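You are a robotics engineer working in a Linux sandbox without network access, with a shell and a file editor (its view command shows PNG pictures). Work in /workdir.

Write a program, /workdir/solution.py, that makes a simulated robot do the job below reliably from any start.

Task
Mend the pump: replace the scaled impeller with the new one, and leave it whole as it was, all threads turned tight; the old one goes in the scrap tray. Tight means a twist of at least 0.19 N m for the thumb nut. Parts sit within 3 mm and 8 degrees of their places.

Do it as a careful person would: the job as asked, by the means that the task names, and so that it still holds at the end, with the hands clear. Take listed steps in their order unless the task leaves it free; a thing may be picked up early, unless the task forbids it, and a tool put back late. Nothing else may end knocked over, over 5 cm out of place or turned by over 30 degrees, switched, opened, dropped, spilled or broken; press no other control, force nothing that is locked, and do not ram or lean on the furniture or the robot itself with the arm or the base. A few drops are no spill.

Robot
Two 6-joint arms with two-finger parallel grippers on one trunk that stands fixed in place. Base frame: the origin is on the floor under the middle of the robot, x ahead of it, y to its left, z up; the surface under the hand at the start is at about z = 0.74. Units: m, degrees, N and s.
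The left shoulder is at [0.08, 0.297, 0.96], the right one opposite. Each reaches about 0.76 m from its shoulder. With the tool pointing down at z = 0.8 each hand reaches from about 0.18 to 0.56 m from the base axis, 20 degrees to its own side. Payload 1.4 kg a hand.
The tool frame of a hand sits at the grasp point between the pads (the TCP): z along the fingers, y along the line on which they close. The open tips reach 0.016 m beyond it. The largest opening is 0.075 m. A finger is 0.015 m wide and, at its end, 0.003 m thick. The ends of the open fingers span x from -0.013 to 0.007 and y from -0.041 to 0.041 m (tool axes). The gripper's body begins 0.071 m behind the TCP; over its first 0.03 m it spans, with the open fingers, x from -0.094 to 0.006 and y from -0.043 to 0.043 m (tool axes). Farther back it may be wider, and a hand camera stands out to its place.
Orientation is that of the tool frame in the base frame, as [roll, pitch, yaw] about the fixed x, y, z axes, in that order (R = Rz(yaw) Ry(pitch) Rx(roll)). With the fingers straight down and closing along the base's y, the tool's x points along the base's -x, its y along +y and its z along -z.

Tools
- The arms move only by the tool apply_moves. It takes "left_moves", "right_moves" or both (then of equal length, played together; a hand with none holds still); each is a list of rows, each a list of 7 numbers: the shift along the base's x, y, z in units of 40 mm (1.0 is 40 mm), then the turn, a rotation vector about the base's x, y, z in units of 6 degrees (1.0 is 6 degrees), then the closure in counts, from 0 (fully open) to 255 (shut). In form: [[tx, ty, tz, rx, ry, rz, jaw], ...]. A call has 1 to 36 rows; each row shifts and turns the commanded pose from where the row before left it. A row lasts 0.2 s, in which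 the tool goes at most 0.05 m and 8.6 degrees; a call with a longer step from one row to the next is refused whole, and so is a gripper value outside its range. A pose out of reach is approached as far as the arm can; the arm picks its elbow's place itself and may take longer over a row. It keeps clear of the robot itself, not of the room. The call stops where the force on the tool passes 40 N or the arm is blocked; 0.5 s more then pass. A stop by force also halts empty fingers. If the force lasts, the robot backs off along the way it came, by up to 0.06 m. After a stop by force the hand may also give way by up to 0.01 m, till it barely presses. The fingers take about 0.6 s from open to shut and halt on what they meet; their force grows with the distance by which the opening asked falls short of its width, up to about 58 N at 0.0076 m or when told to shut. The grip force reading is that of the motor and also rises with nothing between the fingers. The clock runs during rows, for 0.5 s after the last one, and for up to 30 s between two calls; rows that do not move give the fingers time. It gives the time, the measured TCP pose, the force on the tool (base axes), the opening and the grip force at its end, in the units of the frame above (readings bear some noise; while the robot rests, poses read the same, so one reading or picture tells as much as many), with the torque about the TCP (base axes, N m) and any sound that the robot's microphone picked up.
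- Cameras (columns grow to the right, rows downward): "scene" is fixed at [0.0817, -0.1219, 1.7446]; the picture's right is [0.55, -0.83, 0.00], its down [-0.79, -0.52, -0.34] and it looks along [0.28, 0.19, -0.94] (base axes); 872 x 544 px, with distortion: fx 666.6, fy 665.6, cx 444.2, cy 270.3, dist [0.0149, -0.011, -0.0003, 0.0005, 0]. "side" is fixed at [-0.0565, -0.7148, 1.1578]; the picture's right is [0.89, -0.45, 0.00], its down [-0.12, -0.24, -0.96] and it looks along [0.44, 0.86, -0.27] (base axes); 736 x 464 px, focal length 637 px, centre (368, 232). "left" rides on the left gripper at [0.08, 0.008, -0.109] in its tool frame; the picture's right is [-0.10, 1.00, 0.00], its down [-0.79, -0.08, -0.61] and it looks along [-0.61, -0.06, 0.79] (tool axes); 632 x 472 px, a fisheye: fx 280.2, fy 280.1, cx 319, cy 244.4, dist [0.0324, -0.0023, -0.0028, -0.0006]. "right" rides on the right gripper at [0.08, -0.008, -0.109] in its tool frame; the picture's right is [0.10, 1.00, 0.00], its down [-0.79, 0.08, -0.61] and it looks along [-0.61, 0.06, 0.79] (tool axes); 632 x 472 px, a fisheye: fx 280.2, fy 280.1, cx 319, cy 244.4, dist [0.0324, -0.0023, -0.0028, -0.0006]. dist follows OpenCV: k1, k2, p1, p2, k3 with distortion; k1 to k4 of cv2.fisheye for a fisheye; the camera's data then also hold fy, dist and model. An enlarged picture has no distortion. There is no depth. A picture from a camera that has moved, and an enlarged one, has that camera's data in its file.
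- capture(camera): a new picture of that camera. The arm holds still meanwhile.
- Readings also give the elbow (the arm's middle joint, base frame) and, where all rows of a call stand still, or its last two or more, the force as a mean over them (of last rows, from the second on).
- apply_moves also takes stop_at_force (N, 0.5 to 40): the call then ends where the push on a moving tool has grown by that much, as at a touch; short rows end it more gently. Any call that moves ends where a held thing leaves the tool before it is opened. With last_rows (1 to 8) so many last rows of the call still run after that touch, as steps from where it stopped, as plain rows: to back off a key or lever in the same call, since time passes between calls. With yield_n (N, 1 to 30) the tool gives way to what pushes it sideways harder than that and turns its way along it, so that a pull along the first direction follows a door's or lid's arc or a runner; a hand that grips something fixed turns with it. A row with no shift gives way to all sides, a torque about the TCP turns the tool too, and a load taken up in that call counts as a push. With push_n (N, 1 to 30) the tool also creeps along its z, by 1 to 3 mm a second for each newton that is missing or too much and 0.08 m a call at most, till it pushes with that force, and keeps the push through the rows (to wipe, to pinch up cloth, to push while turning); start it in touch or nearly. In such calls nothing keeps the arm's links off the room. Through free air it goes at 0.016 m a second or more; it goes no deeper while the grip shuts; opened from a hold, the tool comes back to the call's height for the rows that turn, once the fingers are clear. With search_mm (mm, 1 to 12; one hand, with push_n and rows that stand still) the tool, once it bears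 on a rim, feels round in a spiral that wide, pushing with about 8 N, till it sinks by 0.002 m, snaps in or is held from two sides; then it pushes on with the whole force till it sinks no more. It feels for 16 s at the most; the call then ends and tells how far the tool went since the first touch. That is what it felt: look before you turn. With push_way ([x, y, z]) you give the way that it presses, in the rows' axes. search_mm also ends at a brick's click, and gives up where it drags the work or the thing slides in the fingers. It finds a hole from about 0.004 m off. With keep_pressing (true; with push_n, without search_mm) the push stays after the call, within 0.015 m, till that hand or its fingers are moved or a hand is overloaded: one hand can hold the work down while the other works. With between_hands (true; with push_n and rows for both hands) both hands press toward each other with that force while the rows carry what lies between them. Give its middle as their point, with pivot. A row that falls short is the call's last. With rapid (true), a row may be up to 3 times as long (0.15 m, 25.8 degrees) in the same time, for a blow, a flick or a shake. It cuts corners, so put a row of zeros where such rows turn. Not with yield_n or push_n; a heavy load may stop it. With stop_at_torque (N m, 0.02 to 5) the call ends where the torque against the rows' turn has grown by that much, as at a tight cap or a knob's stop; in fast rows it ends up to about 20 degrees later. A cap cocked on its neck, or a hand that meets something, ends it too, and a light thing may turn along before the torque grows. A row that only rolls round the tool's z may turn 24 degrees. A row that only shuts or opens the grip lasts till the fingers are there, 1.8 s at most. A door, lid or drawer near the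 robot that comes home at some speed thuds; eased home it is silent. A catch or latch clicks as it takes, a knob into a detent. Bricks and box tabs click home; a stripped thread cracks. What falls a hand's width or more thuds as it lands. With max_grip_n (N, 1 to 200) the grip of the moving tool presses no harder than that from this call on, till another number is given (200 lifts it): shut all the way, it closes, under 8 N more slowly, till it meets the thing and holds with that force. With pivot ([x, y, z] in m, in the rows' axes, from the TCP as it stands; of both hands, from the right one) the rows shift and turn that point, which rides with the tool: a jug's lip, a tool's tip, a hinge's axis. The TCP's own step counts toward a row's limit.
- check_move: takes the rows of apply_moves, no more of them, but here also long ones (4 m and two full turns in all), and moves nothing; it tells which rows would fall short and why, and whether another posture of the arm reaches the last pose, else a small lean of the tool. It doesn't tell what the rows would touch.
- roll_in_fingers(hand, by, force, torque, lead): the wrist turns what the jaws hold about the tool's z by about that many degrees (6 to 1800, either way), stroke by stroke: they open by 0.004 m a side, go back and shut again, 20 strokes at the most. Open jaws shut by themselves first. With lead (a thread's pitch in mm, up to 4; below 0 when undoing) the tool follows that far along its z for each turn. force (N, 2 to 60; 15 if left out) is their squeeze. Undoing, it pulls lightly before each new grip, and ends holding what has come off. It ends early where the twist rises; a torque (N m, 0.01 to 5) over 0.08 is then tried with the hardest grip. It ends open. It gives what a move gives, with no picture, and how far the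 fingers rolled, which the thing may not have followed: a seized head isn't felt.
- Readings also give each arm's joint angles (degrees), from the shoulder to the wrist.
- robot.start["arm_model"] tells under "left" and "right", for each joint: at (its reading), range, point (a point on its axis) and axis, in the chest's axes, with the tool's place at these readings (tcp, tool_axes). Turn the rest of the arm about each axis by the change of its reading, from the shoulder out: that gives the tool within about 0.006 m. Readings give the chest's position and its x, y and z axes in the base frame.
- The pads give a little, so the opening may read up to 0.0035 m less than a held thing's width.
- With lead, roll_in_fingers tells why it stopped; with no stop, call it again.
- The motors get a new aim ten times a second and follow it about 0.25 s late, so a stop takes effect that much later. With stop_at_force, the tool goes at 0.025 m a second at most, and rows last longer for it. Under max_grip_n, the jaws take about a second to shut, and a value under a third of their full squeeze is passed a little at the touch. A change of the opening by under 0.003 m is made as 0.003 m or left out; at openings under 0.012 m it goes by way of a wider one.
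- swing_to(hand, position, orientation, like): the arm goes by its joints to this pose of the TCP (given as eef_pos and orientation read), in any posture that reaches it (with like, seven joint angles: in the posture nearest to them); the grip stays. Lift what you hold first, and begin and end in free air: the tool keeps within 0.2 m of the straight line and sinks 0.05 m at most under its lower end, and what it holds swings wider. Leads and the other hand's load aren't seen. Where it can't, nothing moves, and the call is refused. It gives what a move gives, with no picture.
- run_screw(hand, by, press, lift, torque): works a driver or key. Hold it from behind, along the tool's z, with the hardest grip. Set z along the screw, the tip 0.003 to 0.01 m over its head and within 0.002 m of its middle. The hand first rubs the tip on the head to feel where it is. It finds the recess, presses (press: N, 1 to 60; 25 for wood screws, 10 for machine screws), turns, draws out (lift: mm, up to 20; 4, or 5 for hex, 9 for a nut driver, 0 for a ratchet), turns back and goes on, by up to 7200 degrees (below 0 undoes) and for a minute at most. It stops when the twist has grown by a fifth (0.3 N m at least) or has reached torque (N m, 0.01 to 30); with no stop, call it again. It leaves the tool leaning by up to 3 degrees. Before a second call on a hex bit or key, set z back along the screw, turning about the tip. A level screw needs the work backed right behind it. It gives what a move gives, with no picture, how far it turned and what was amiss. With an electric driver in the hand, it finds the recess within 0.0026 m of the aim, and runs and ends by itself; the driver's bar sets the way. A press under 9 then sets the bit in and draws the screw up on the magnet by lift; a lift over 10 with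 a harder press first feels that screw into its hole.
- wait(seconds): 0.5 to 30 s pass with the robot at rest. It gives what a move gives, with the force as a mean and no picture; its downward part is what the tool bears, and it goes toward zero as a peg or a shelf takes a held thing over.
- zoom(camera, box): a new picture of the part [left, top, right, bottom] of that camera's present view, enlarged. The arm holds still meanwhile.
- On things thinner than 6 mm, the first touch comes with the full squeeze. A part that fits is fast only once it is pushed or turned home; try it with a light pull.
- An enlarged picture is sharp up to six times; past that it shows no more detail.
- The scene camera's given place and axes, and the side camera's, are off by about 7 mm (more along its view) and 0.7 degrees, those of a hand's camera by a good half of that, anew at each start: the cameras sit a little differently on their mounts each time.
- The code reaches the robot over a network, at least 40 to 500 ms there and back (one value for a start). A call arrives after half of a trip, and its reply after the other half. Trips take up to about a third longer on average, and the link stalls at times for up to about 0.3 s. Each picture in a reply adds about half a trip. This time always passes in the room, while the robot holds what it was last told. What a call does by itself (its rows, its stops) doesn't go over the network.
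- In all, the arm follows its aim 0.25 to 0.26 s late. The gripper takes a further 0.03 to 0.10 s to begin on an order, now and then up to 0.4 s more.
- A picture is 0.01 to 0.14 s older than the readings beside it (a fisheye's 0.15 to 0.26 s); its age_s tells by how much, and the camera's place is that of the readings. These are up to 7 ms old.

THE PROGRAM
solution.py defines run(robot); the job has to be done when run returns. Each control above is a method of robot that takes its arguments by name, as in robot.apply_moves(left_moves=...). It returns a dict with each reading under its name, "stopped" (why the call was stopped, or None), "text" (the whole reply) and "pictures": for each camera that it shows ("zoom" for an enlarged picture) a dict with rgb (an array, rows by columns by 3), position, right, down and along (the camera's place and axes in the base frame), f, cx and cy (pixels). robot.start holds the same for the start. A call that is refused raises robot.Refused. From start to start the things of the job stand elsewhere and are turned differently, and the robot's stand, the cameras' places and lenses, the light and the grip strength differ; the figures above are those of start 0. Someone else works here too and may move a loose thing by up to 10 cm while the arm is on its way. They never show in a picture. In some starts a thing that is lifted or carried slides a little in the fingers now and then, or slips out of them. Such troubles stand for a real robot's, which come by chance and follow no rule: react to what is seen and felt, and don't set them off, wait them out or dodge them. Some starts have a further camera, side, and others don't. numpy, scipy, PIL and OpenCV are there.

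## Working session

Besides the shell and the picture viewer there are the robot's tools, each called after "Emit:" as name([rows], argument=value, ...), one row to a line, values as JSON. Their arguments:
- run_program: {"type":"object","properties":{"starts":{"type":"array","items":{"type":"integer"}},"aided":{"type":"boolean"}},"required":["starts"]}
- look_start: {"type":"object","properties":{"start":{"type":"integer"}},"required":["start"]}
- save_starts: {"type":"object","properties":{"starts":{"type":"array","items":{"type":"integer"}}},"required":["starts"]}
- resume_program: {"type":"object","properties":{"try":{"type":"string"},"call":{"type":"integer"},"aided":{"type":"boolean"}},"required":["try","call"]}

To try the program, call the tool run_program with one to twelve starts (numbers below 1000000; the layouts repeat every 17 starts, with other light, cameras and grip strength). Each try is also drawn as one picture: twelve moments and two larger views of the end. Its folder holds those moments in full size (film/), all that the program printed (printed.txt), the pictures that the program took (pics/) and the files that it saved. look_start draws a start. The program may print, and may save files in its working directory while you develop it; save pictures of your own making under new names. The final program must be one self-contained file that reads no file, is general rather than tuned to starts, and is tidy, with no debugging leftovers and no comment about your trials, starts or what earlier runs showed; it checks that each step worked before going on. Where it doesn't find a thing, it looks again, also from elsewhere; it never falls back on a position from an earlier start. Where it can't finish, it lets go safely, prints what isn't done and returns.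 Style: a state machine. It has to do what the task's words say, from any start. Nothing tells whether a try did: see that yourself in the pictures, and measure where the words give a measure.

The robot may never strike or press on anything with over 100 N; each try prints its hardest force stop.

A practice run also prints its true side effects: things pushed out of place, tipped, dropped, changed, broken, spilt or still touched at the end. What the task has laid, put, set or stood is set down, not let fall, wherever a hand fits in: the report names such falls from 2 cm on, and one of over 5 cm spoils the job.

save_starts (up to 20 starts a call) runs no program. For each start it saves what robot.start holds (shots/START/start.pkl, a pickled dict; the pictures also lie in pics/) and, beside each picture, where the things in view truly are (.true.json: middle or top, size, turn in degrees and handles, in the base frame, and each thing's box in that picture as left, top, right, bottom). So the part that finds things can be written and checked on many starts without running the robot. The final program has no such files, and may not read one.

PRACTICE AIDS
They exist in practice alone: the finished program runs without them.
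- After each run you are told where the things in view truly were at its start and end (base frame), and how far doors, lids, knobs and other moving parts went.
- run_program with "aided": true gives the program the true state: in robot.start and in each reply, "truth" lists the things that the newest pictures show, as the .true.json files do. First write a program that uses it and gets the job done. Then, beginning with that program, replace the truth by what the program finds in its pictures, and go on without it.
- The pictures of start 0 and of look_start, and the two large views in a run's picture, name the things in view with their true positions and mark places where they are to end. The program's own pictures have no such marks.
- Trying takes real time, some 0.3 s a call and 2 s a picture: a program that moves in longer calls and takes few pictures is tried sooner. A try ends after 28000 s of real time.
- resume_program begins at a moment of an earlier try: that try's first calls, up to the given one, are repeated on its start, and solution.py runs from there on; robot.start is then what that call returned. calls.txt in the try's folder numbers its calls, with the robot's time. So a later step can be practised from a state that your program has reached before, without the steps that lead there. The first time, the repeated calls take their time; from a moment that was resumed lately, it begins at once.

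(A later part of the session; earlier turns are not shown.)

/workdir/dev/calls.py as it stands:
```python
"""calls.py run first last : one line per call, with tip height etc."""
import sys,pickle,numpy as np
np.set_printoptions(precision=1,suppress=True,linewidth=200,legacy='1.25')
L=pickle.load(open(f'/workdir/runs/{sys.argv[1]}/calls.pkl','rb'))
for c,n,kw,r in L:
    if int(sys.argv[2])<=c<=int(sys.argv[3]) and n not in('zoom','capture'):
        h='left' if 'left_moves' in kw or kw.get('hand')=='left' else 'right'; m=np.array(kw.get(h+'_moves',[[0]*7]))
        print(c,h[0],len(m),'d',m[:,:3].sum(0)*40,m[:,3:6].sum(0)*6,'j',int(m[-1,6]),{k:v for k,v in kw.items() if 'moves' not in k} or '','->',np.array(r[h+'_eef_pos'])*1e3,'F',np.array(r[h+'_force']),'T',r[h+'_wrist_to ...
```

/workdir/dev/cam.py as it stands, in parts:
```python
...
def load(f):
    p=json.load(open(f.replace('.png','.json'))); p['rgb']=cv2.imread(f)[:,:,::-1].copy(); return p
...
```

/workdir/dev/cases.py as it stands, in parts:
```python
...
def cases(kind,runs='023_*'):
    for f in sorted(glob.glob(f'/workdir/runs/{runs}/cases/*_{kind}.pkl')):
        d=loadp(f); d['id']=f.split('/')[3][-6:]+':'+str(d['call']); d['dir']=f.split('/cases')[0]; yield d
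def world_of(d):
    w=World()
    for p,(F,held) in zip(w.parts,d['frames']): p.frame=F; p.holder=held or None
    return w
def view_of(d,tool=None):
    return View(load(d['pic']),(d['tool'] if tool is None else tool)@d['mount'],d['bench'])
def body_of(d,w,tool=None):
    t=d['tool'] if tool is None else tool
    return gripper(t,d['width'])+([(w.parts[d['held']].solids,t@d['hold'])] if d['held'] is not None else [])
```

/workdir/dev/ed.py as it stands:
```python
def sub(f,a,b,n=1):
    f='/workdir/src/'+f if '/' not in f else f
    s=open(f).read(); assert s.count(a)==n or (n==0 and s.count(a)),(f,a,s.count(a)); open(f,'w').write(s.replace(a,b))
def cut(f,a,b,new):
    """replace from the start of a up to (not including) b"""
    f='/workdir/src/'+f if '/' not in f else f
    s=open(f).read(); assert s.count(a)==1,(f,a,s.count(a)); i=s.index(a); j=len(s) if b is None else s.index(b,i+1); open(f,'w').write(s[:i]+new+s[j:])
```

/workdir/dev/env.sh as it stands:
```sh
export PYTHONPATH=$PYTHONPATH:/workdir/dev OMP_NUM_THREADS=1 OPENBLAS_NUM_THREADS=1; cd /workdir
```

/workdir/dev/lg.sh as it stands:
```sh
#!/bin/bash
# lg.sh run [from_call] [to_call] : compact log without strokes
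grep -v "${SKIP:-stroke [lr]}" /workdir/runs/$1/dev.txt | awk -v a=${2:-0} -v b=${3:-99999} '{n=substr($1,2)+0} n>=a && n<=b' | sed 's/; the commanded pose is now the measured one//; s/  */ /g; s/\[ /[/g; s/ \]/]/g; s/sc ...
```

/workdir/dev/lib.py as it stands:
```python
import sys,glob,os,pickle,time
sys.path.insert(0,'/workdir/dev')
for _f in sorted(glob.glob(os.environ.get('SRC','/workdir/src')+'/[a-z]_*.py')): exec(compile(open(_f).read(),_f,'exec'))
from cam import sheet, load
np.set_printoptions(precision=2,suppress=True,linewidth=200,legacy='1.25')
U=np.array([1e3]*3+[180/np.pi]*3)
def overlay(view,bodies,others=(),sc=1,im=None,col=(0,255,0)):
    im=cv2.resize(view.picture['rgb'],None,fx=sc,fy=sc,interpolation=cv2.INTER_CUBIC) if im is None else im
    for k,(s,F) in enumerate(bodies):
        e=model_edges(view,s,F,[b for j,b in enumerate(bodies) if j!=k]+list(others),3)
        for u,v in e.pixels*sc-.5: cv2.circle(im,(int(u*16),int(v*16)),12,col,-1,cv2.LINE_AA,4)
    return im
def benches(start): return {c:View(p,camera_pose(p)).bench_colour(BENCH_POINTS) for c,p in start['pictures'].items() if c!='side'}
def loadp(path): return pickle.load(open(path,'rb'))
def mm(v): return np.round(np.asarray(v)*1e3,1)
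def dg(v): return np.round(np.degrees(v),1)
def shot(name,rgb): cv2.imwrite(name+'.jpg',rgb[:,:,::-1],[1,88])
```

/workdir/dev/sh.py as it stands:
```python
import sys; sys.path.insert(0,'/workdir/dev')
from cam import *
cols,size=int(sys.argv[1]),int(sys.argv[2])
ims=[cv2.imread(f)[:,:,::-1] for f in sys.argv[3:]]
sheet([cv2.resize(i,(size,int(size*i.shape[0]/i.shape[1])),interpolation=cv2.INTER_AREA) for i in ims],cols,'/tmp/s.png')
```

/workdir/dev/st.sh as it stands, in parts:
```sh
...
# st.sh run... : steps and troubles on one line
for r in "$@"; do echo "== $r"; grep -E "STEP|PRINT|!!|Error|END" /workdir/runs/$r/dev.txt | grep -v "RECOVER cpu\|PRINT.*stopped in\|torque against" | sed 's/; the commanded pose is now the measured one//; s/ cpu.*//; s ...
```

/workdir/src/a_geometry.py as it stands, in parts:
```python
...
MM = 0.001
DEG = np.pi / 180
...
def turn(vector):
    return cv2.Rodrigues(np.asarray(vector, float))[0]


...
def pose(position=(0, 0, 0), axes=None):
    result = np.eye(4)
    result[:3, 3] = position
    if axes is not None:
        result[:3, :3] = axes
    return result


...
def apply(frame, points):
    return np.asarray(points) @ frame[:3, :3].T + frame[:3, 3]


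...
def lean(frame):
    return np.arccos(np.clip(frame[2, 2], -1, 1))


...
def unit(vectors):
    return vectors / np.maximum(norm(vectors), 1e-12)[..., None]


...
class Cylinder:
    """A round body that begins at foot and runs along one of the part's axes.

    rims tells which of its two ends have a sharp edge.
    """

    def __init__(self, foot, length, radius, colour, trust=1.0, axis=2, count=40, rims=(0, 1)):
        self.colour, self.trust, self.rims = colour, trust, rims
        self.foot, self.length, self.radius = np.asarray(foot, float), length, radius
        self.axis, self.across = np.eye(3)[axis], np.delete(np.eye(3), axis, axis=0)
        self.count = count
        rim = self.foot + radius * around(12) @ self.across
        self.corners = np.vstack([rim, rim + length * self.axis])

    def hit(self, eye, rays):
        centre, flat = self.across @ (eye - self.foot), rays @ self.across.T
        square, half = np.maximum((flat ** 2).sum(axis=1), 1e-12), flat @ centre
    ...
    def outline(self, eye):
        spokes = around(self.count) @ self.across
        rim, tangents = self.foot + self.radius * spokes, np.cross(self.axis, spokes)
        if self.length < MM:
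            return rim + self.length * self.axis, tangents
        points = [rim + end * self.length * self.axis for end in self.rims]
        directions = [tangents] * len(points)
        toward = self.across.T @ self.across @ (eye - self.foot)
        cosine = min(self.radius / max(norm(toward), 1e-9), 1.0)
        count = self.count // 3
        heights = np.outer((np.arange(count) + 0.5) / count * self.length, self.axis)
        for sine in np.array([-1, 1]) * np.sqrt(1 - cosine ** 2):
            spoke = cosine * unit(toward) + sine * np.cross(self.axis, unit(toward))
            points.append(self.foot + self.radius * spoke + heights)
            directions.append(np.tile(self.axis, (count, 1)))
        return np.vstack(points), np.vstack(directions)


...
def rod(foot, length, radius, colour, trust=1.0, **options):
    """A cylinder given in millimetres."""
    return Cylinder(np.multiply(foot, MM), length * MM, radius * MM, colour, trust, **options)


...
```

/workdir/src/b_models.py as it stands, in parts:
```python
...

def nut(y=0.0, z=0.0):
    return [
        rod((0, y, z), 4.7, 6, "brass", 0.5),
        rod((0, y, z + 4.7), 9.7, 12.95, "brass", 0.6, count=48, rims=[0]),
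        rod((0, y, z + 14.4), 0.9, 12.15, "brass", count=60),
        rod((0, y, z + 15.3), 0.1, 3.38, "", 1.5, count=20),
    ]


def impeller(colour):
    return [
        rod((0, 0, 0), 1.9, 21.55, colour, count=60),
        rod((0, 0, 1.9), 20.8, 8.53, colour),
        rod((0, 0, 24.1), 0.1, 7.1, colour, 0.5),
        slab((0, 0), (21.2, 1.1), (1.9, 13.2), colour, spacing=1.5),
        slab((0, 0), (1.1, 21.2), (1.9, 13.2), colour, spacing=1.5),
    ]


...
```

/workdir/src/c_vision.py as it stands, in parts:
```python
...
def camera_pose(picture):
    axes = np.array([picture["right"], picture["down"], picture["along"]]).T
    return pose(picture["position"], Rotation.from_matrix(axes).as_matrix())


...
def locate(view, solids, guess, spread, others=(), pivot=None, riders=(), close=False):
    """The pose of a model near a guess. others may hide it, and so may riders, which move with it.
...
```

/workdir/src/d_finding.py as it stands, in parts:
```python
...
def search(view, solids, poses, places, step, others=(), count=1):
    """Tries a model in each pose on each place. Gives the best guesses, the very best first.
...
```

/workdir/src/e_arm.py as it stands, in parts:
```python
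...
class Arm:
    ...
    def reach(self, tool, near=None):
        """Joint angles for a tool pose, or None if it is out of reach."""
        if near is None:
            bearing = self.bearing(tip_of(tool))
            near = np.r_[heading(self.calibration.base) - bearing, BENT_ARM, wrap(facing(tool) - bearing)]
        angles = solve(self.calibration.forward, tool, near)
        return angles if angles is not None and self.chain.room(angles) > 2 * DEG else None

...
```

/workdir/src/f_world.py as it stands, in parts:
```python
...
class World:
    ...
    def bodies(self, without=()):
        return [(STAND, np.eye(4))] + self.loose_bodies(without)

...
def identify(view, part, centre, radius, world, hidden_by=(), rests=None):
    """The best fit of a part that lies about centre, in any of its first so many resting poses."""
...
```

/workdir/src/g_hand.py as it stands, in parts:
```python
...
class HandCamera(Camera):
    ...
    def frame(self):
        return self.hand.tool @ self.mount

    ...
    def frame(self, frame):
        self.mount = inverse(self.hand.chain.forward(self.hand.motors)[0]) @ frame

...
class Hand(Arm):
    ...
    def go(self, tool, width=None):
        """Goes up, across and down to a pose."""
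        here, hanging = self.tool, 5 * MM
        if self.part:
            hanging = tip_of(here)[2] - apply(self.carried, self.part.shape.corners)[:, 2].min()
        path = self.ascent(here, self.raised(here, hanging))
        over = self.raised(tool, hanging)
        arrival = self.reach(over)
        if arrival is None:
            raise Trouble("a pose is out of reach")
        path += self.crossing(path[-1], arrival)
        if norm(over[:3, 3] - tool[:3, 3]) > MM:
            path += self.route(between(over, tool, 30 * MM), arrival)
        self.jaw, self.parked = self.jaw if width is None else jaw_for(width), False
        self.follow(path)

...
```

View /tmp/s.png

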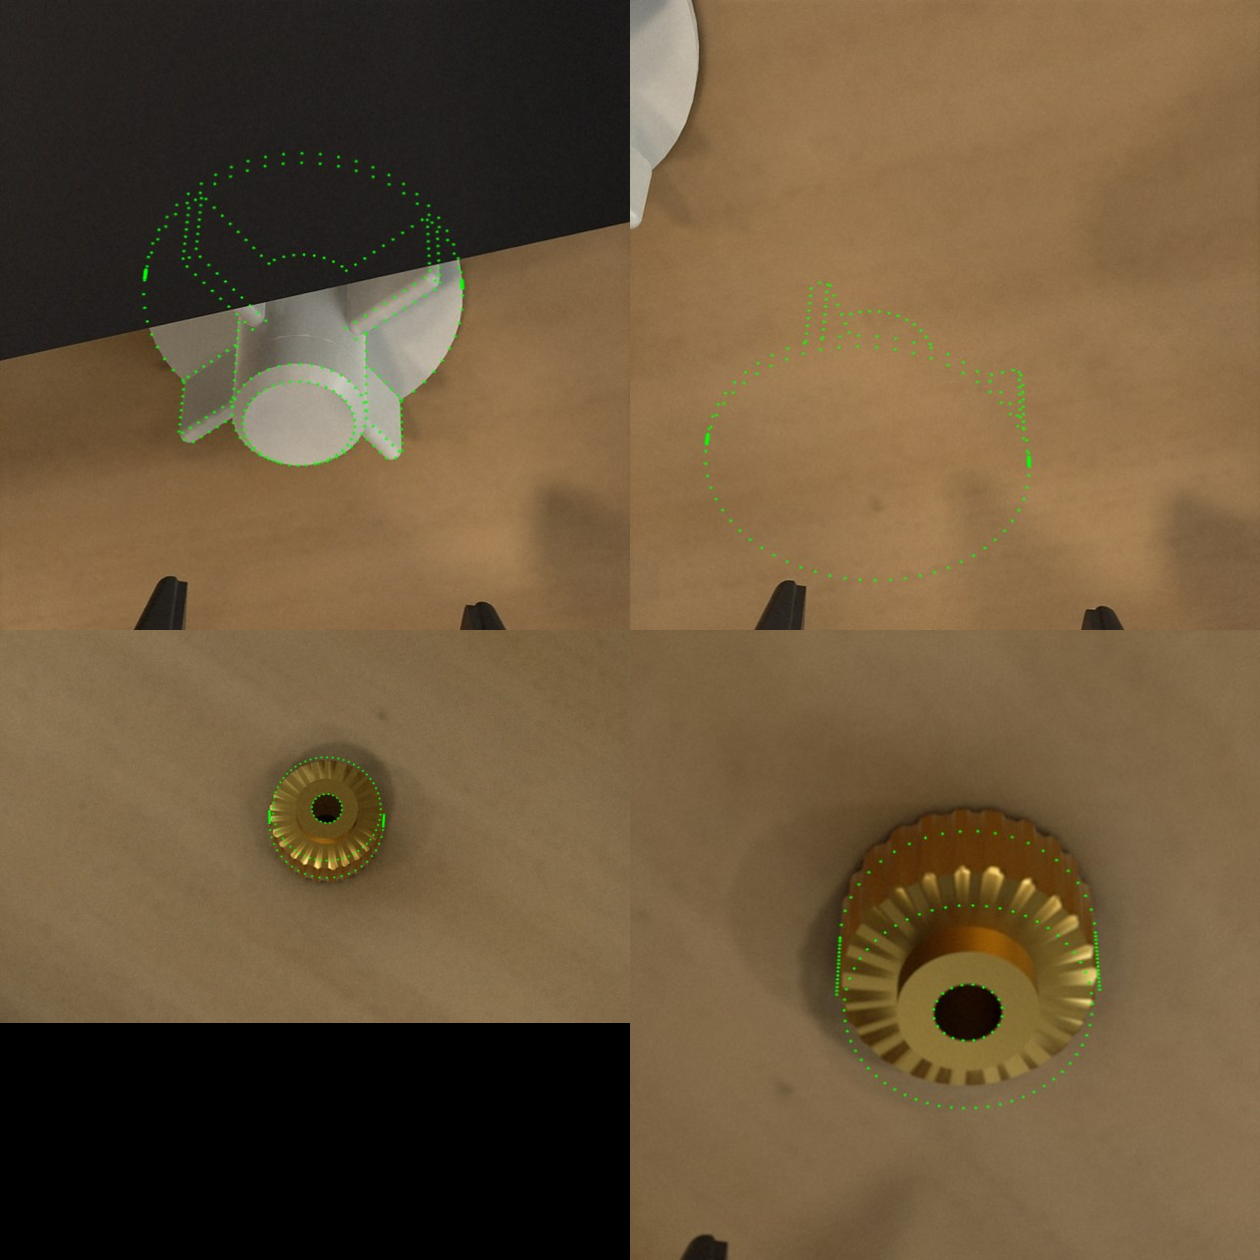

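View /workdir/runs/026_start2/film.png

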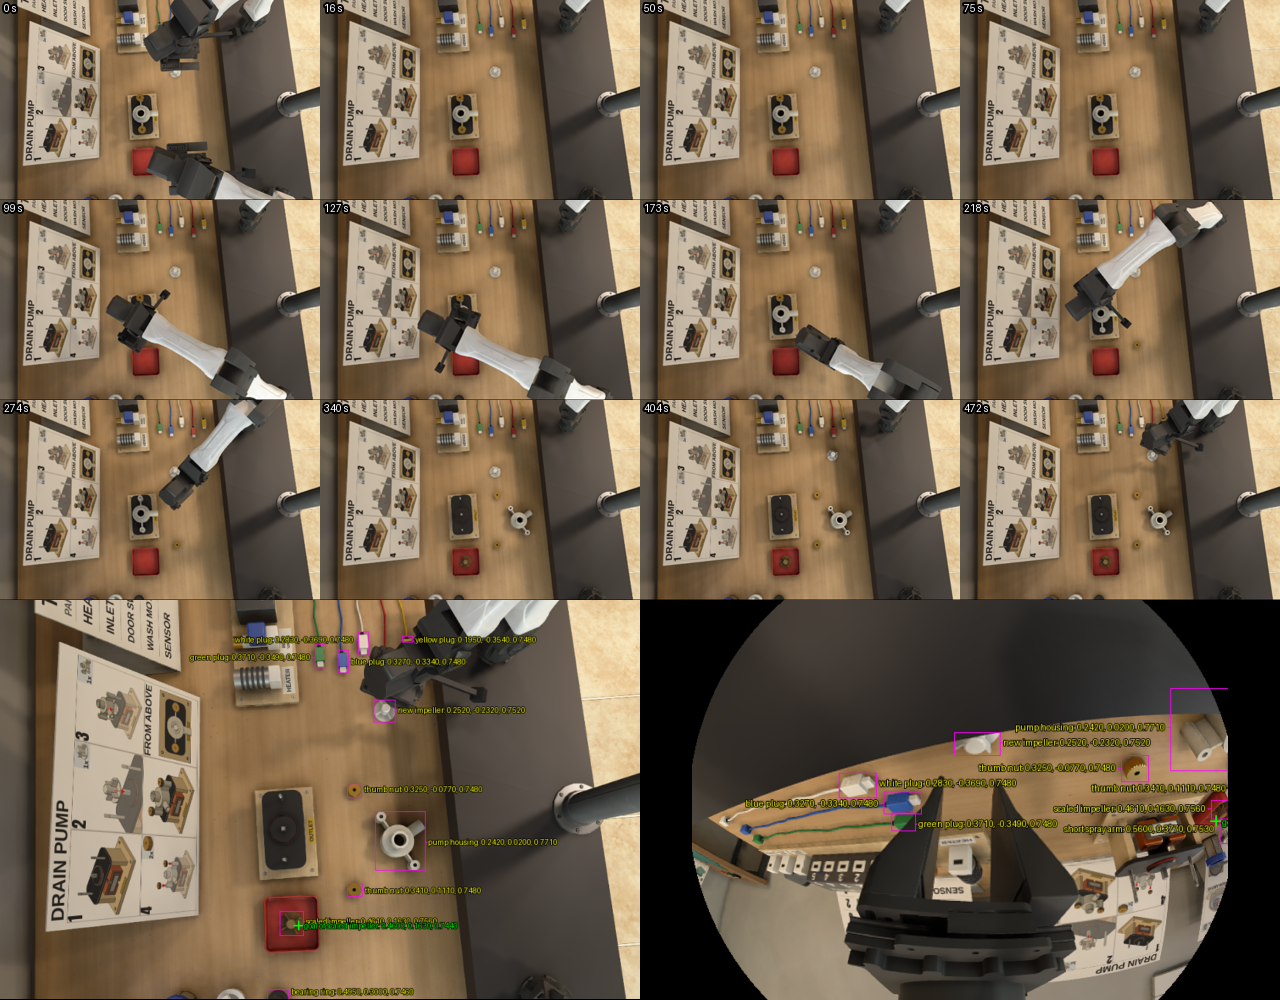

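```bash
cd /workdir; . dev/env.sh; ls runs/026_start2/pics | sed -n '1,8p;60,90p' | tr '\n' ' '; python dev/sh.py 2 736 start0/pics/000_side.png start0/pics/000_scene.png; python - <<'E'
import pickle
s=pickle.load(open('shots/0/start.pkl','rb'))
print(s.keys()); print(s['arm_model']['right'])
E
```

```text
000_left.json 000_left.png 000_right.json 000_right.png 000_scene.json 000_scene.png 000_side.json 000_side.png 104_zoom.png 105_zoom.json 105_zoom.png 119_zoom.json 119_zoom.png 133_zoom.json 133_zoom.png 147_zoom.json 147_zoom.png 148_zoom.json 148_zoom.png 154_zoom.json 154_zoom.png 156_zoom.json 156_zoom.png 157_zoom.json 157_zoom.png 165_zoom.json 165_zoom.png 166_zoom.json 166_zoom.png 171_zoom.json 171_zoom.png 175_zoom.json 175_zoom.png 176_zoom.json 176_zoom.png 193_zoom.json 193_zoom.png 194_zoom.json 194_zoom.png dict_keys(['stopped', 'text', 't', 'left_eef_pos', 'left_orientation', 'left_force', 'left_wrist_torque', 'left_width', 'left_grasp_force', 'left_joint angles', 'left_elbow', 'right_eef_pos', 'right_orientation', 'right_force', 'right_wrist_torque', 'right_width', 'right_grasp_force', 'right_joint angles', 'right_elbow', 'chest position', 'chest axes', 'pictures', 'arm_model'])
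{'at': [-0.35, 26.71, 0.0, 93.4, 59.53, 89.49, -0.43], 'range': [[-148.0, 173.0], [-88.0, 118.0], [0.0, 0.0], [2.0, 175.0], [-88.0, 88.0], [2.0, 178.0], [-118.0, 118.0]], 'point': [[0.06, -0.3, -0.0409], [0.08, -0.3001, 0.0], [0.08, -0.3001, 0.0], [0.1986, -0.3008, 0.2358], [0.4407, -0.3023, 0.1648], [0.4807, -0.3025, 0.0911], [0.4414, -0.302, 0.0555]], 'axis': [[0.0, 0.0, 1.0], [0.0061, 1.0, 0.0], [0.0, 0.0, 0.0], [0.0061, 1.0, 0.0], [0.0061, 1.0, 0.0], [-1.0, 0.0061, -0.0063], [0.0063, 0.0088, -0.9999]], 'slides': [False, False, False, False, False, False, False], 'tcp': [0.3982, -0.3009, -0.0757], 'tool_axes': [[-1.0, -0.0014, -0.0064], [-0.0015, 1.0, 0.0088], [0.0063, 0.0088, -0.9999]]}
```

View /tmp/s.png

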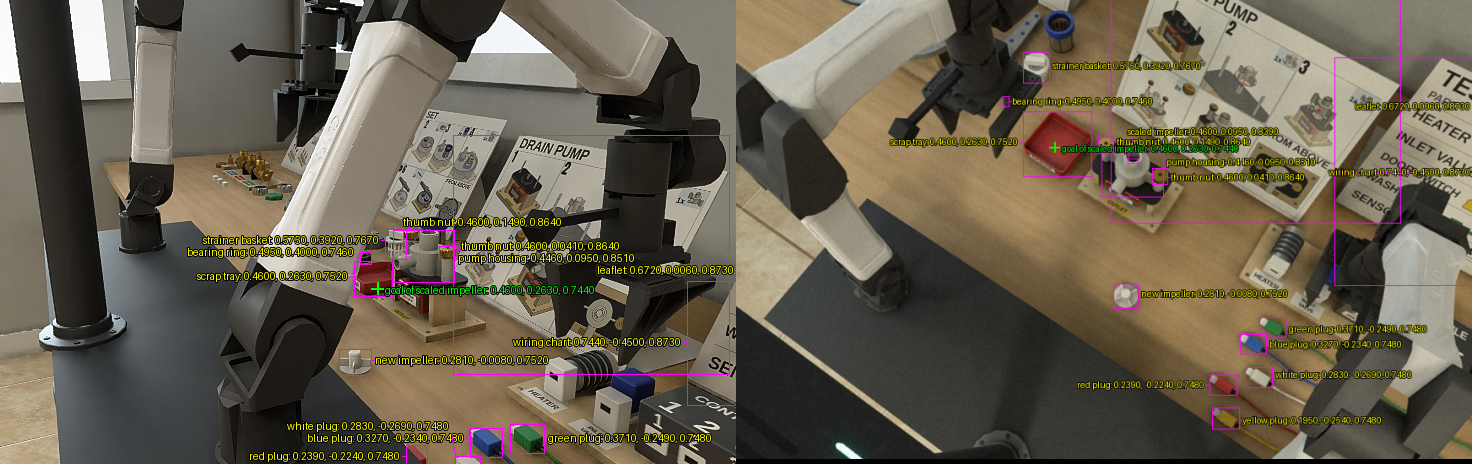

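```bash
cd /workdir; . dev/env.sh; python - <<'E'
from lib import *
s=pickle.load(open('shots/0/start.pkl','rb'))
def ray(p,px):
    F=camera_pose(p); d=np.array([(px[0]-p['cx'])/p['f'],(px[1]-p['cy'])/p['f'],1]); return F[:3,3],unit(F[:3,:3]@d)
k=872/736
a,u=ray(s['pictures']['scene'],(126*k,198*k)); b,v=ray(s['pictures']['side'],(190,219))
t=np.linalg.lstsq(np.c_[u,-v],b-a,rcond=None)[0]; print(a+t[0]*u,b+t[1]*v)
z=(a+t[0]*u)[2]
for px in [(126,198),(450,425),(0,365),(25,345)]:
    a,u=ray(s['pictures']['scene'],np.array(px)*k); print(px,a+u*(z-a[2])/u[2])
a,u=ray(s['pictures']['side'],(85,325)); print('post',a+u*(z-a[2])/u[2])
E
```

```text
[0.16 0.43 0.88] [0.16 0.42 0.87]
(126, 198) [0.16 0.43 0.88]
(450, 425) [ 0.15 -0.21  0.88]
(0, 365) [-0.15  0.4   0.88]
(25, 345) [-0.11  0.39  0.88]
post [-0.04 -0.    0.88]
```

```bash
cd /workdir; . dev/env.sh; cat dev/replay.py dev/cases.py dev/lib.py; (time python dev/replay.py 026_start8 1798679574) 2>&1 | tail -5; ls runs/026_start8/cases | tail
```

```text
"""replay.py run snap : replays a run with the logged replies; dumps each sight/spot/check_hold case to runs/X/cases/"""
import sys,os; sys.path.insert(0,'/workdir/dev'); run=sys.argv[1]; os.environ['SRC']='/workdir/dev/snap/'+sys.argv[2]
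import trace_job; from trace_job import *
run=sys.argv[1]; D=f'/workdir/runs/{run}'; os.makedirs(D+'/cases',exist_ok=True)
L=loadp(D+'/calls.pkl'); pics=[p for p in sorted(glob.glob(D+'/pics/*.png'),key=lambda p:int(os.path.basename(p).split('_')[0])) if not os.path.basename(p).startswith('000')]
class End(Exception): pass
class Fake:
    k=0; p=0; start=restore(glob.glob(D+'/ck/00_*')[0]).robot.start
    class Refused(Exception): pass
    def __getattr__(s,name):
        def call(**kw):
            if s.k>=len(L): raise End
            c,n,k0,r=L[s.k]; s.k+=1; assert n==name,(c,n,name); r=dict(r)
            if n in('zoom','capture'): r['pictures']={'zoom' if n=='zoom' else kw['camera']:load(pics[s.p])}; s.last=pics[s.p]; s.p+=1
            if r.get('truth'): LAST['truth']=r['truth']
            return r
        return call
F=Fake(); job=Job(F)
def hook(name):
    f=getattr(Hand,name)
    def g(h,*a):
        w=h.world; part=a[0] if a else h.part
        d=dict(kind=name,call=F.k+1,hand=h.name,tool=h.tool,mount=h.camera.mount,bench=h.camera.bench,width=h.width,angles=h.angles,slack=h.slack,doubt=h.calibration.doubt(h.angles)[0],jac=h.calibration.forward(h.angles)[1],
               frames=[(p.frame,bool(p.holder)) for p in w.parts],part=None if part is None else w.parts.index(part),hold=h.hold,held=None if h.part is None else w.parts.index(h.part),read=read_pose(h.reply,h.name),ordered=h.ordered,motors=h.motors)
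        try: return f(h,*a)
        finally:
            d.update(pic=F.last,truth=LAST.get('truth'),after=h.tool,result=None if part is None else (h.carried if part.holder else part.frame))
            pickle.dump(d,open(f"{D}/cases/{d['call']:04d}_{name.replace('try_','')}.pkl",'wb'))
    setattr(Hand,name,g)
for n in('try_sight','spot','check_hold'): hook(n)
lib.print=lambda *a:None
try: job.run()
except End: pass
print(run,F.k,len(L))
import sys; sys.path.insert(0,'/workdir/dev')
from lib import *
def cases(kind,runs='023_*'):
    for f in sorted(glob.glob(f'/workdir/runs/{runs}/cases/*_{kind}.pkl')):
        d=loadp(f); d['id']=f.split('/')[3][-6:]+':'+str(d['call']); d['dir']=f.split('/cases')[0]; yield d
def world_of(d):
    w=World()
    for p,(F,held) in zip(w.parts,d['frames']): p.frame=F; p.holder=held or None
    return w
def view_of(d,tool=None):
    return View(load(d['pic']),(d['tool'] if tool is None else tool)@d['mount'],d['bench'])
def body_of(d,w,tool=None):
    t=d['tool'] if tool is None else tool
    return gripper(t,d['width'])+([(w.parts[d['held']].solids,t@d['hold'])] if d['held'] is not None else [])
import sys,glob,os,pickle,time
sys.path.insert(0,'/workdir/dev')
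for _f in sorted(glob.glob(os.environ.get('SRC','/workdir/src')+'/[a-z]_*.py')): exec(compile(open(_f).read(),_f,'exec'))
from cam import sheet, load
np.set_printoptions(precision=2,suppress=True,linewidth=200,legacy='1.25')
U=np.array([1e3]*3+[180/np.pi]*3)
def overlay(view,bodies,others=(),sc=1,im=None,col=(0,255,0)):
    im=cv2.resize(view.picture['rgb'],None,fx=sc,fy=sc,interpolation=cv2.INTER_CUBIC) if im is None else im
    for k,(s,F) in enumerate(bodies):
        e=model_edges(view,s,F,[b for j,b in enumerate(bodies) if j!=k]+list(others),3)
        for u,v in e.pixels*sc-.5: cv2.circle(im,(int(u*16),int(v*16)),12,col,-1,cv2.LINE_AA,4)
    return im
def benches(start): return {c:View(p,camera_pose(p)).bench_colour(BENCH_POINTS) for c,p in start['pictures'].items() if c!='side'}
def loadp(path): return pickle.load(open(path,'rb'))
def mm(v): return np.round(np.asarray(v)*1e3,1)
def dg(v): return np.round(np.degrees(v),1)
def shot(name,rgb): cv2.imwrite(name+'.jpg',rgb[:,:,::-1],[1,88])
026_start8 362 362

real	1m41.053s
user	1m40.012s
sys	0m1.022s
0290_sight.pkl
0291_spot.pkl
0304_spot.pkl
0315_spot.pkl
0328_sight.pkl
0329_spot.pkl
0332_spot.pkl
0342_spot.pkl
0352_spot.pkl
0362_spot.pkl
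```

```bash
cd /workdir; . dev/env.sh; cat > dev/t20.py <<'E'
from cases import *
ims=[]
for d in cases('spot','026_start8'):
    if d['call']<340: continue
    w=world_of(d); v=view_of(d); p=w.parts[d['part']]; oth=w.bodies([p])+body_of(d,w)
    for k in (0,1,2,3):
        t=time.time(); sh=p.shape; keep=sh.rests; sh.rests=[keep[k]]
        f=identify(v,p,p.frame[:3,3],16*MM,w,body_of(d,w)); sh.rests=keep
        print(d['call'],k,round(f.score,2),round(f.merit,2),round(f.points),None if f.frame is None else (mm(f.frame[:3,3]),dg(lean(f.frame))),round(time.time()-t,1))
        if k==1: ims.append(overlay(v,[(p.solids,f.frame)],oth))
cv2.imwrite('/tmp/s.png',np.hstack([cv2.resize(i,(500,500)) for i in ims])[:,:,::-1])
for n,s in (('nut',NUT),('imp',NEW_IMPELLER),('hou',HOUSING)): print(n,[(int(dg(lean(r))),int(dg(np.arctan2(-r[2,1],-r[2,0]))),int(mm(apply(r,s.balance)[2]))) for r in s.rests])
E
python dev/t20.py
```

```text
342 0 0.69 0.94 92 (array([-137.3,  -78. ,   -0.5]), 2.6) 0.6
342 1 0.73 1.03 55 (array([-135.2,  -75.7,   14.9]), 179.5) 0.5
342 2 0.69 0.87 75 (array([-133.2,  -76.4,    3.1]), 35.3) 1.2
342 3 0.63 0.9 96 (array([-131.5,  -74.4,   11.2]), 87.5) 1.3
352 0 0.6 1.02 91 (array([-135.7,  -76. ,   -0. ]), 1.4) 0.6
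352 1 0.71 1.01 55 (array([-135.1,  -75.7,   14.9]), 179.5) 0.5
352 2 0.52 0.74 91 (array([-140.5,  -73.8,    3. ]), 37.4) 1.3
352 3 0.63 0.89 96 (array([-132.5,  -73.9,   12.2]), 89.3) 1.3
362 0 0.66 0.93 87 (array([-135.4,  -78.6,   -0.6]), 2.6) 0.6
362 1 0.69 1.01 54 (array([-134. ,  -77.1,   15.3]), 179.7) 0.5
362 2 0.58 0.82 93 (array([-139.3,  -75.8,    3.2]), 35.0) 1.3
362 3 0.67 0.93 74 (array([-147.2,  -83. ,   12.1]), 90.6) 1.3
nut [(0, -180, 9), (180, -90, 6), (35, 90, 10), (90, -120, 12)]
imp [(0, -180, 8), (127, 45, 15), (180, -90, 16), (142, 90, 17), (90, -90, 21)]
hou [(0, -180, 25), (90, 0, 28), (90, 22, 29), (90, -22, 29), (118, 0, 30), (119, -22, 31), (119, 22, 31), (135, 143, 36), (135, -143, 36), (180, -90, 37), (143, -180, 38), (151, 90, 39), (151, -90, 39)]
```

View /tmp/s.png

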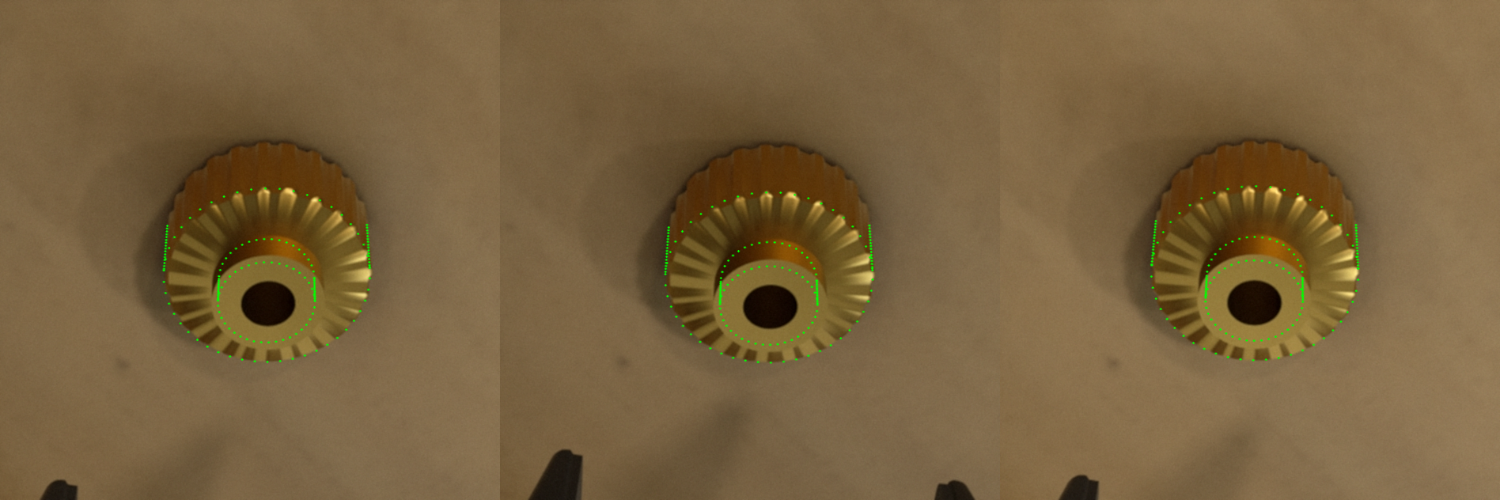

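```bash
cd /workdir; . dev/env.sh; grep -n "rims" src/*.py; python - <<'E'
from ed import *
sub('src/a_geometry.py','''    rims tells which of its two ends have a sharp edge.
    """

    def __init__(self, foot, length, radius, colour, trust=1.0, axis=2, count=40, rims=(0, 1)):
        self.colour, self.trust, self.rims = colour, trust, rims
''','''    A chamfered end has an edge only where it is seen from behind.
    """

    def __init__(self, foot, length, radius, colour, trust=1.0, axis=2, count=40, chamfered=False):
        self.colour, self.trust, self.chamfered = colour, trust, chamfered
''')
sub('src/a_geometry.py','''        points = [rim + end * self.length * self.axis for end in self.rims]
''','''        points = [rim, rim + self.length * self.axis]
        if self.chamfered and self.axis @ (eye - self.foot) > self.length:
            points.pop()
''')
sub('src/b_models.py','count=48, rims=[0])','count=48, chamfered=True)')
E
cat > dev/t21.py <<'E'
from cases import *
from scipy.optimize import minimize
C=[d for d in cases('spot','026_start8') if d['call']>340]
def model(r,h,lo,hi,hole,R=12.95):
    return [rod((0,0,0),h,r,"brass",0.8),rod((0,0,-0.1),0.1,hole,"",1.5,count=20),rod((0,0,h),lo-h,7,"brass",0),
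        rod((0,0,lo),hi-lo,R,"brass",0.6,count=48,chamfered=True),rod((0,0,hi),15.3-hi,12.15,"brass",count=60),rod((0,0,15.3),0.1,3.38,"",1.5,count=20)]
V=[view_of(d) for d in C]; G=[pose((-.134,-.076,.0153),turn(X*np.pi))]*3
sp=np.r_[4*MM,4*MM,.3*MM,.3*DEG,.3*DEG,5*DEG]
G=[locate(v,model(6.7,3.9,4.7,14.4,3.4),g,sp).frame for v,g in zip(V,G)]
def m(x,show=False):
    F=[locate(v,model(*x),g,sp,close=True) for v,g in zip(V,G)]
    if show: print([(round(f.score,2),round(f.merit,2),mm(f.frame[:3,3])) for f in F]); cv2.imwrite('/tmp/s.png',np.hstack([cv2.resize(overlay(v,[(model(*x),f.frame)])[120:500,130:510],(500,500)) for v,f in zip(V,F)])[:,:,::-1])
    return -np.mean([f.merit for f in F])
x=np.array([6.7,3.9,4.7,14.4,3.4,12.95])
for it in range(2):
    for k in range(6):
        c=[x+np.eye(6)[k]*s for s in (-.6,-.4,-.2,0,.2,.4,.6)]; c=[y for y in c if y[2]>y[1]+.05 and y[3]<15.2]; x=min(c,key=m)
    print(x,m(x))
m(x,True)
E
python dev/t21.py
```

```text
src/a_geometry.py:136:    rims tells which of its two ends have a sharp edge.
src/a_geometry.py:139:    def __init__(self, foot, length, radius, colour, trust=1.0, axis=2, count=40, rims=(0, 1)):
src/a_geometry.py:140:        self.colour, self.trust, self.rims = colour, trust, rims
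src/a_geometry.py:168:        points = [rim + end * self.length * self.axis for end in self.rims]
src/b_models.py:52:        rod((0, y, z + 4.7), 9.7, 12.95, "brass", 0.6, count=48, rims=[0]),
[ 6.9   4.3   5.3  14.2   3.4  12.95] -1.4805721743142417
[ 6.9   4.3   5.3  14.2   3.4  12.95] -1.4805721743142417
[(0.97, 1.48, array([-135.4,  -75.7,   15.3])), (0.97, 1.47, array([-135.4,  -75.6,   15.3])), (0.96, 1.49, array([-133.9,  -76.9,   15.3]))]
```

View /tmp/s.png

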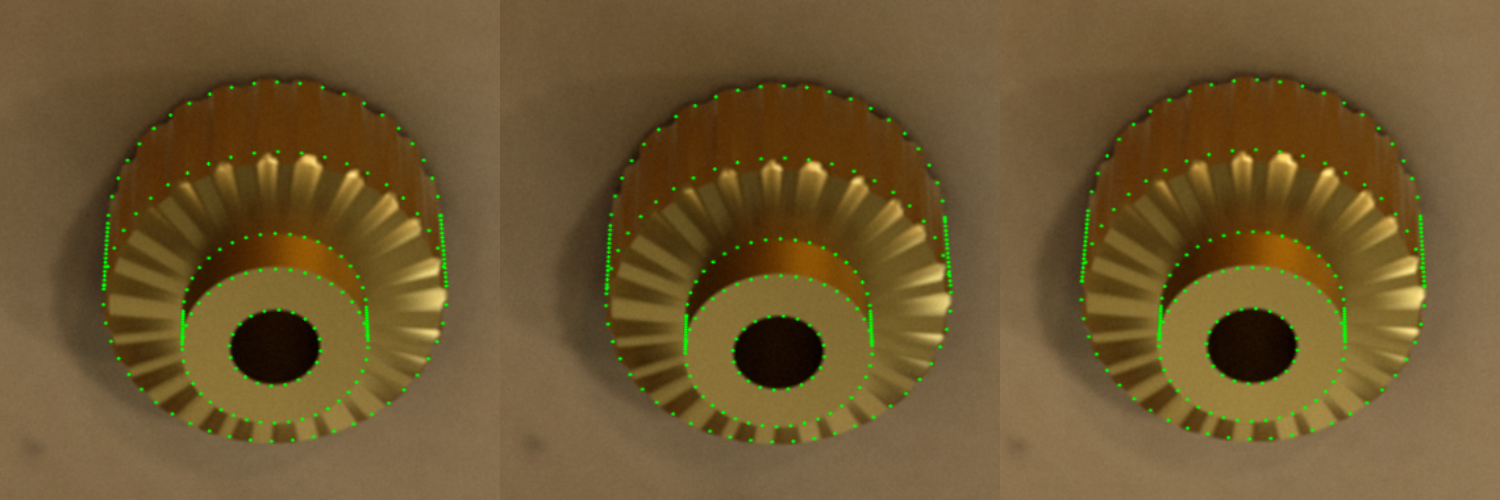

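```bash
cd /workdir; . dev/env.sh; python - <<'E'
from ed import *
cut('src/b_models.py','def nut(','def impeller(','''def nut(y=0.0, z=0.0):
    return [
        rod((0, y, z - 0.1), 0.1, 3.38, "", 1.5, count=20),
        rod((0, y, z), 4.4, 6.9, "brass", 0.7),
        rod((0, y, z + 5.0), 9.3, 12.95, "brass", 0.6, count=48, chamfered=True),
        rod((0, y, z + 14.3), 1.0, 12.15, "brass", count=60),
        rod((0, y, z + 15.3), 0.1, 3.38, "", 1.5, count=20),
    ]


''')
import pickle,glob,re
for f in sorted(glob.glob('runs/02[3-6]*/calls.pkl')):
    L=pickle.load(open(f,'rb'))
    h=[(n,re.search(r'out of reach.*',r['text']).group(0)[42:150]) for n,_,_,r in L if 'out of reach' in r['text']]
    if h: print(f,len(h),h[:2])
E
SKIP=zzz dev/lg.sh 026_start8 73 86 | cut -c1-150; SKIP=zzz dev/lg.sh 026_start9 107 121| cut -c1-150; dev/lg.sh 026_start5 236 302 | grep -v align | cut -c1-130
```

```text
runs/024_start7/calls.pkl 14 [(603, " can: row 1 (row 1: the arm can't take that pose from this posture; short by 0.0 m and 3.0 degrees)"), (651, " can: row 1 (row 1: the arm can't take that pose from this posture; short by 0.0 m and 3.0 degrees)")]
runs/026_start2/calls.pkl 3 [(182, " can: row 2 (row 2: the arm would meet the robot's body; short by 0.005 m and 0.0 degrees)"), (183, " can: row 1 (row 1: the arm would meet the robot's body; short by 0.016 m and 0.0 degrees)")]
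c73 spot nut 1.00 n 93 [-121.5 116. 1.] lean 0.5 yaw -89.7 TRUE [-121. 115. 0.] tilt 0 yaw -39.0
c73 STEP 4 UNSCREW_NUT cpu 18
c73 strokes left [20. -122.8 47.2] cpu 0.4
c75 sight l True 0.94 n 489 [0.7 0.1 0.3 -0. -0. -0.1]
c76 spot nut 0.99 n 94 [0.3 -54.3 116.2] lean 0.3 yaw 0.0 TRUE [0. -54. 116.] tilt 0 yaw 0.0
c79 stroke l z 116.7 tz -0.1 net -0.20 drift [0.3 -0.2 1.2] tip [-1.4 -53.7 118.2] yaw 47.2 p 19.3 w 24.7 F [-10. 9. -0.]
c81 PRINT UNSCREW_NUT: a pose is out of reach
c81 STEP 5 RECOVER cpu 20
c82 STEP 6 UNSCREW_NUT cpu 20
c82 strokes right [15. -49.9 120.1] cpu 0.4
c85 sight r True 0.87 n 455 [0.1 2.4 0. -0.1 0.1 0.1]
c86 spot nut 1.00 n 91 [0.6 -53.6 117.2] lean 0.4 yaw 0.0 TRUE [0. -54. 116.] tilt 0 yaw 170.0
c108 stroke r z 122.0 tz -0.09 net -0.17 drift [2.8 1.1 0.8] tip [-1.4 -51.7 127.7] yaw 115.9 p 20.4 w 24.8 F [-15. -6. -0.]
c109 along False 0.9
c111 stroke r z 122.2 tz -0.08 net -0.16 drift [2.4 1.3 0.6] tip [-1.1 -52.4 128.4] yaw 115.6 p 20.4 w 24.8 F [-14. -5. -0.]
c112 PRINT UNSCREW_NUT: a pose is out of reach
c112 STEP 5 RECOVER cpu 22
c112 STEP 6 UNSCREW_NUT cpu 22
c114 hold 1.00 n 77 [-122.3 -87.1 43.7] lean 0.3 yaw -75.4 rel [1.2 0. 12.5] TRUE [-123. -88. 45.] tilt 0 yaw -22.0
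c115 bare True [-120. -85.]
c119 let_go [-120.8 -85.3 -1.9] lean 0.1 yaw -74.8 tip [-120.2 -84. 1.6] yaw 40.9 p 20.2 w 37.6 F [-1. -1. 2.]
c121 spot nut 1.00 n 92 [-120.4 -84.6 -0.6] lean 0.2 yaw -74.8 TRUE [-121. -86. 0.] tilt 0 yaw -22.0
c121 STEP 7 LIFT_HOUSING cpu 23
c236 spot housing 0.96 n 350 [-0.4 -0.4 79.3] lean 0.3 yaw -0.1 TRUE [-13. 0. 80.] tilt 0 yaw 0.0
c236 STEP 9 START_NUT cpu 43
c239 spot nut 0.99 n 90 [-120.5 115.7 -2.] lean 0.3 yaw -90.4 TRUE [-120. 118. 0.] tilt 0 yaw -39.0
c242 pick l nut True tip [-119.9 114.4 3.] yaw -30.0 p 14.8 w 24.5 F [0. 0. 2.] plan [-118. 116.1 5.5]
c244 hold 0.99 n 77 [0.8 52.3 153.5] lean 1.1 yaw -104.7 rel [0.1 -0. 10.5] TRUE [-1. 51. 151.] tilt 1 yaw -53.0
c245 sight l True 0.76 n 503 [-2.5 -1.4 -2.3 0.3 0.3 -0.2]
c248 sight l True 0.82 n 426 [-0.2 -0.1 0.4 -0. -0.5 0.1]
c249 hold 1.00 n 77 [-2.7 53.7 131.1] lean 0.2 yaw -104.9 rel [0.1 -0. 10.6] TRUE [-2. 55. 131.] tilt 1 yaw -53.0
c255 sight l True 0.81 n 423 [0.5 0.3 0.3 -0.1 -0. -0.]
c264 sight l True 0.82 n 422 [1. 0.6 0.2 0. -0.1 0.2]
c273 sight l True 0.83 n 425 [0.6 0.6 -0. -0. 0. 0.1]
c278 sight l True 0.83 n 424 [0.8 0.6 -0.1 0. -0. 0.1]
c283 sight l True 0.83 n 423 [0.7 0.1 0.2 -0. -0.1 -0.]
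c290 sight l True 0.82 n 423 [0.4 -0.1 0.1 -0. -0. -0.]
c294 sight l True 0.83 n 423 [0.9 0.8 0.3 0.2 -0.2 0.1]
c297 sight l True 0.82 n 379 [-0.1 -0.3 -0.6 -0.2 0.2 0.]
c297 steered True [-1.1 53.8 121.7] lean 1.6 yaw -105.1 TRUE [0. 54. 122.] tilt 0 yaw -55.0
c297 insert [-1.1 53.8 121.7] lean 1.6 yaw -105.1 tip [-0.1 53. 126.8] yaw -44.7 p 14.4 w 24.5 F [-0. 1. 5.]
c298 press [-0.3 54.1 122.4] lean 0.5 yaw -104.7 tip [0.6 53.3 127.5] yaw -44.3 p 14.8 w 24.5 F [-1. 2. 1.]
c299 let_go [-0.3 54.1 122.4] lean 0.5 yaw -104.7 tip [2.2 52. 126.1] yaw -44.3 p 15.2 w 38.4 F [3. -2. 2.]
c301 sight l True 0.87 n 450 [-0.5 -1.6 -1.1 -0.4 0. -0.1]
c302 spot nut 0.98 n 91 [-1. 53. 121.9] lean 0.3 yaw -104.7 TRUE [0. 54. 122.] tilt 0 yaw -55.0
c302 STEP 10 TIGHTEN_NUT cpu 53
c302 strokes left [15. -117.2 52.8] cpu 0.5
```

```bash
cd /workdir; . dev/env.sh; grep -E "^c(2[4-9][0-9]) " runs/026_start5/dev.txt | grep -E "align|sight" | sed 's/ t[0-9]* */ /; s/lean.*TRUE/TRUE/; s/tilt.*//; s/score.*\[/[/' | cut -c1-90; python dev/calls.py 026_start9 108 113 | cut -c1-220; python dev/calls.py 026_start8 77 82 | cut -c1-220; for s in 4 5 6 8 9; do echo $s $(grep -E "steered|align" runs/026_start$s/dev.txt | awk '{print $3=="align"?"a":"S"$4}' | tr -d '\n'); done
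```

```text
c245 sight l True [-2.5 -1.4 -2.3  0.3  0.3 -0.2]
c248 sight l True [-0.2 -0.1  0.4 -0.  -0.5  0.1]
c253 align [  0.7  53.7 128.3] TRUE [  2.  55. 128.] 
c255 sight l True [ 0.5  0.3  0.3 -0.1 -0.  -0. ]
c262 align [  0.4  53.5 126.9] TRUE [  2.  55. 127.] 
c264 sight l True [ 1.   0.6  0.2  0.  -0.1  0.2]
c271 align [  0.4  53.5 127. ] TRUE [  2.  54. 127.] 
c273 sight l True [ 0.6  0.6 -0.  -0.   0.   0.1]
c276 align [  0.3  53.6 126.9] TRUE [  2.  54. 127.] 
c278 sight l True [ 0.8  0.6 -0.1  0.  -0.   0.1]
c281 align [  0.3  54.  126.4] TRUE [  2.  54. 127.] 
c283 sight l True [ 0.7  0.1  0.2 -0.  -0.1 -0. ]
c288 align [  0.2  54.1 126.5] TRUE [  2.  54. 127.] 
c290 sight l True [ 0.4 -0.1  0.1 -0.  -0.  -0. ]
c292 align [  0.5  53.9 126.5] TRUE [  2.  54. 127.] 
c294 sight l True [ 0.9  0.8  0.3  0.2 -0.2  0.1]
c295 align [ -1.   54.1 122.3] TRUE [  0.  54. 122.] 
c297 sight l True [-0.1 -0.3 -0.6 -0.2  0.2  0. ]
108 r 12 d [ 6.2 -6.5  1.7] [ 15.5  -1.3 169.4] j 255 {'rapid': True, 'max_grip_n': 200} -> [463.  -67.2 881.7] F [-15.1  -5.9  -0.1] T -0.09 w 0.0248  
109 r 3 d [-3.2 -0.2 11.3] [0.2 0.5 0.2] j 255  -> [462.  -67.7 882.7] F [-15.1  -5.   -5.3] T -0.12 w 0.0248  
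110 r 10 d [ -2.8   6.8 -12.6] [ -14.6   -0.9 -169.8] j 125 {'rapid': True} -> [459.3 -63.9 881.1] F [-12.1  -9.7  -2.3] T 0.06 w 0.0376  
111 r 12 d [ 5.6 -6.3  1.6] [ 15.5  -1.2 169.4] j 255 {'rapid': True, 'max_grip_n': 200} -> [463.3 -68.  882.4] F [-14.1  -5.3  -0.5] T -0.08 w 0.0248  
112 r 3 d [-2.6 -1.1 11.7] [ 0.2  0.5 -0. ] j 255  -> [462.5 -68.9 885.6] F [-4.6 -0.4 -2.5] T -0.08 w 0.0248  
113 r 16 d [-128.4  -30.9  -93.8] [ -6.6   1.9 -74.3] j 255  -> [ 335.7 -100.6  801.6] F [-0.5 -0.7  3.2] T -0.04 w 0.0248  
77 l 2 d [ -3.7  -0.7 -40.9] [ 0.5  1.9 -1.5] j 125  -> [457.9  -9.6 878.3] F [-6.3  4.7  0.3] T 0.15 w 0.0385  
78 l 6 d [10.4  2.8  3.4] [ -2.5  -2.7 -83.4] j 125 {'rapid': True} -> [464.6  -8.7 876.3] F [-12.5   7.4  -1.8] T 0.12 w 0.0385  
79 l 12 d [-9.8 -6.5  0.6] [  2.2   3.6 170.1] j 255 {'rapid': True, 'max_grip_n': 200} -> [454.8 -13.9 873.7] F [-10.1   9.   -0.3] T -0.1 w 0.0247  
80 l 10 d [10.1  6.3  1. ] [  -3.4   -5.2 -170. ] j 125 {'rapid': True} -> [464.6  -9.2 874.9] F [ 9.9 -7.7  2.5] T 0.08 w 0.0377  
81 l 1 d [ 0.1 -0.1  2.3] [0. 0. 0.] j 125  -> [462.7  -7.9 872.8] F [-5.1  2.2 -2. ] T 0.07 w 0.0377  
82 l 1 d [0. 0. 0.] [0. 0. 0.] j 86 {'max_grip_n': 200} -> [465.   -9.5 879.6] F [-7.3  4.  -0.8] T 0.02 w 0.0497  
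4 aaaaaSTrueaaaaSTrueaaaaaSTrueaaSTrue
5 aaSTrueaaaaaSTrueaaaaaaaaSTrueaSTrue
6 aaSTrueaaaaSTrueaaSTrueaaaSTrue
8 aaaSTrueaaaaaSTrueaaSTrue
9 aSTrueaaaaSTrueaaSTrueaaaSTrue
```

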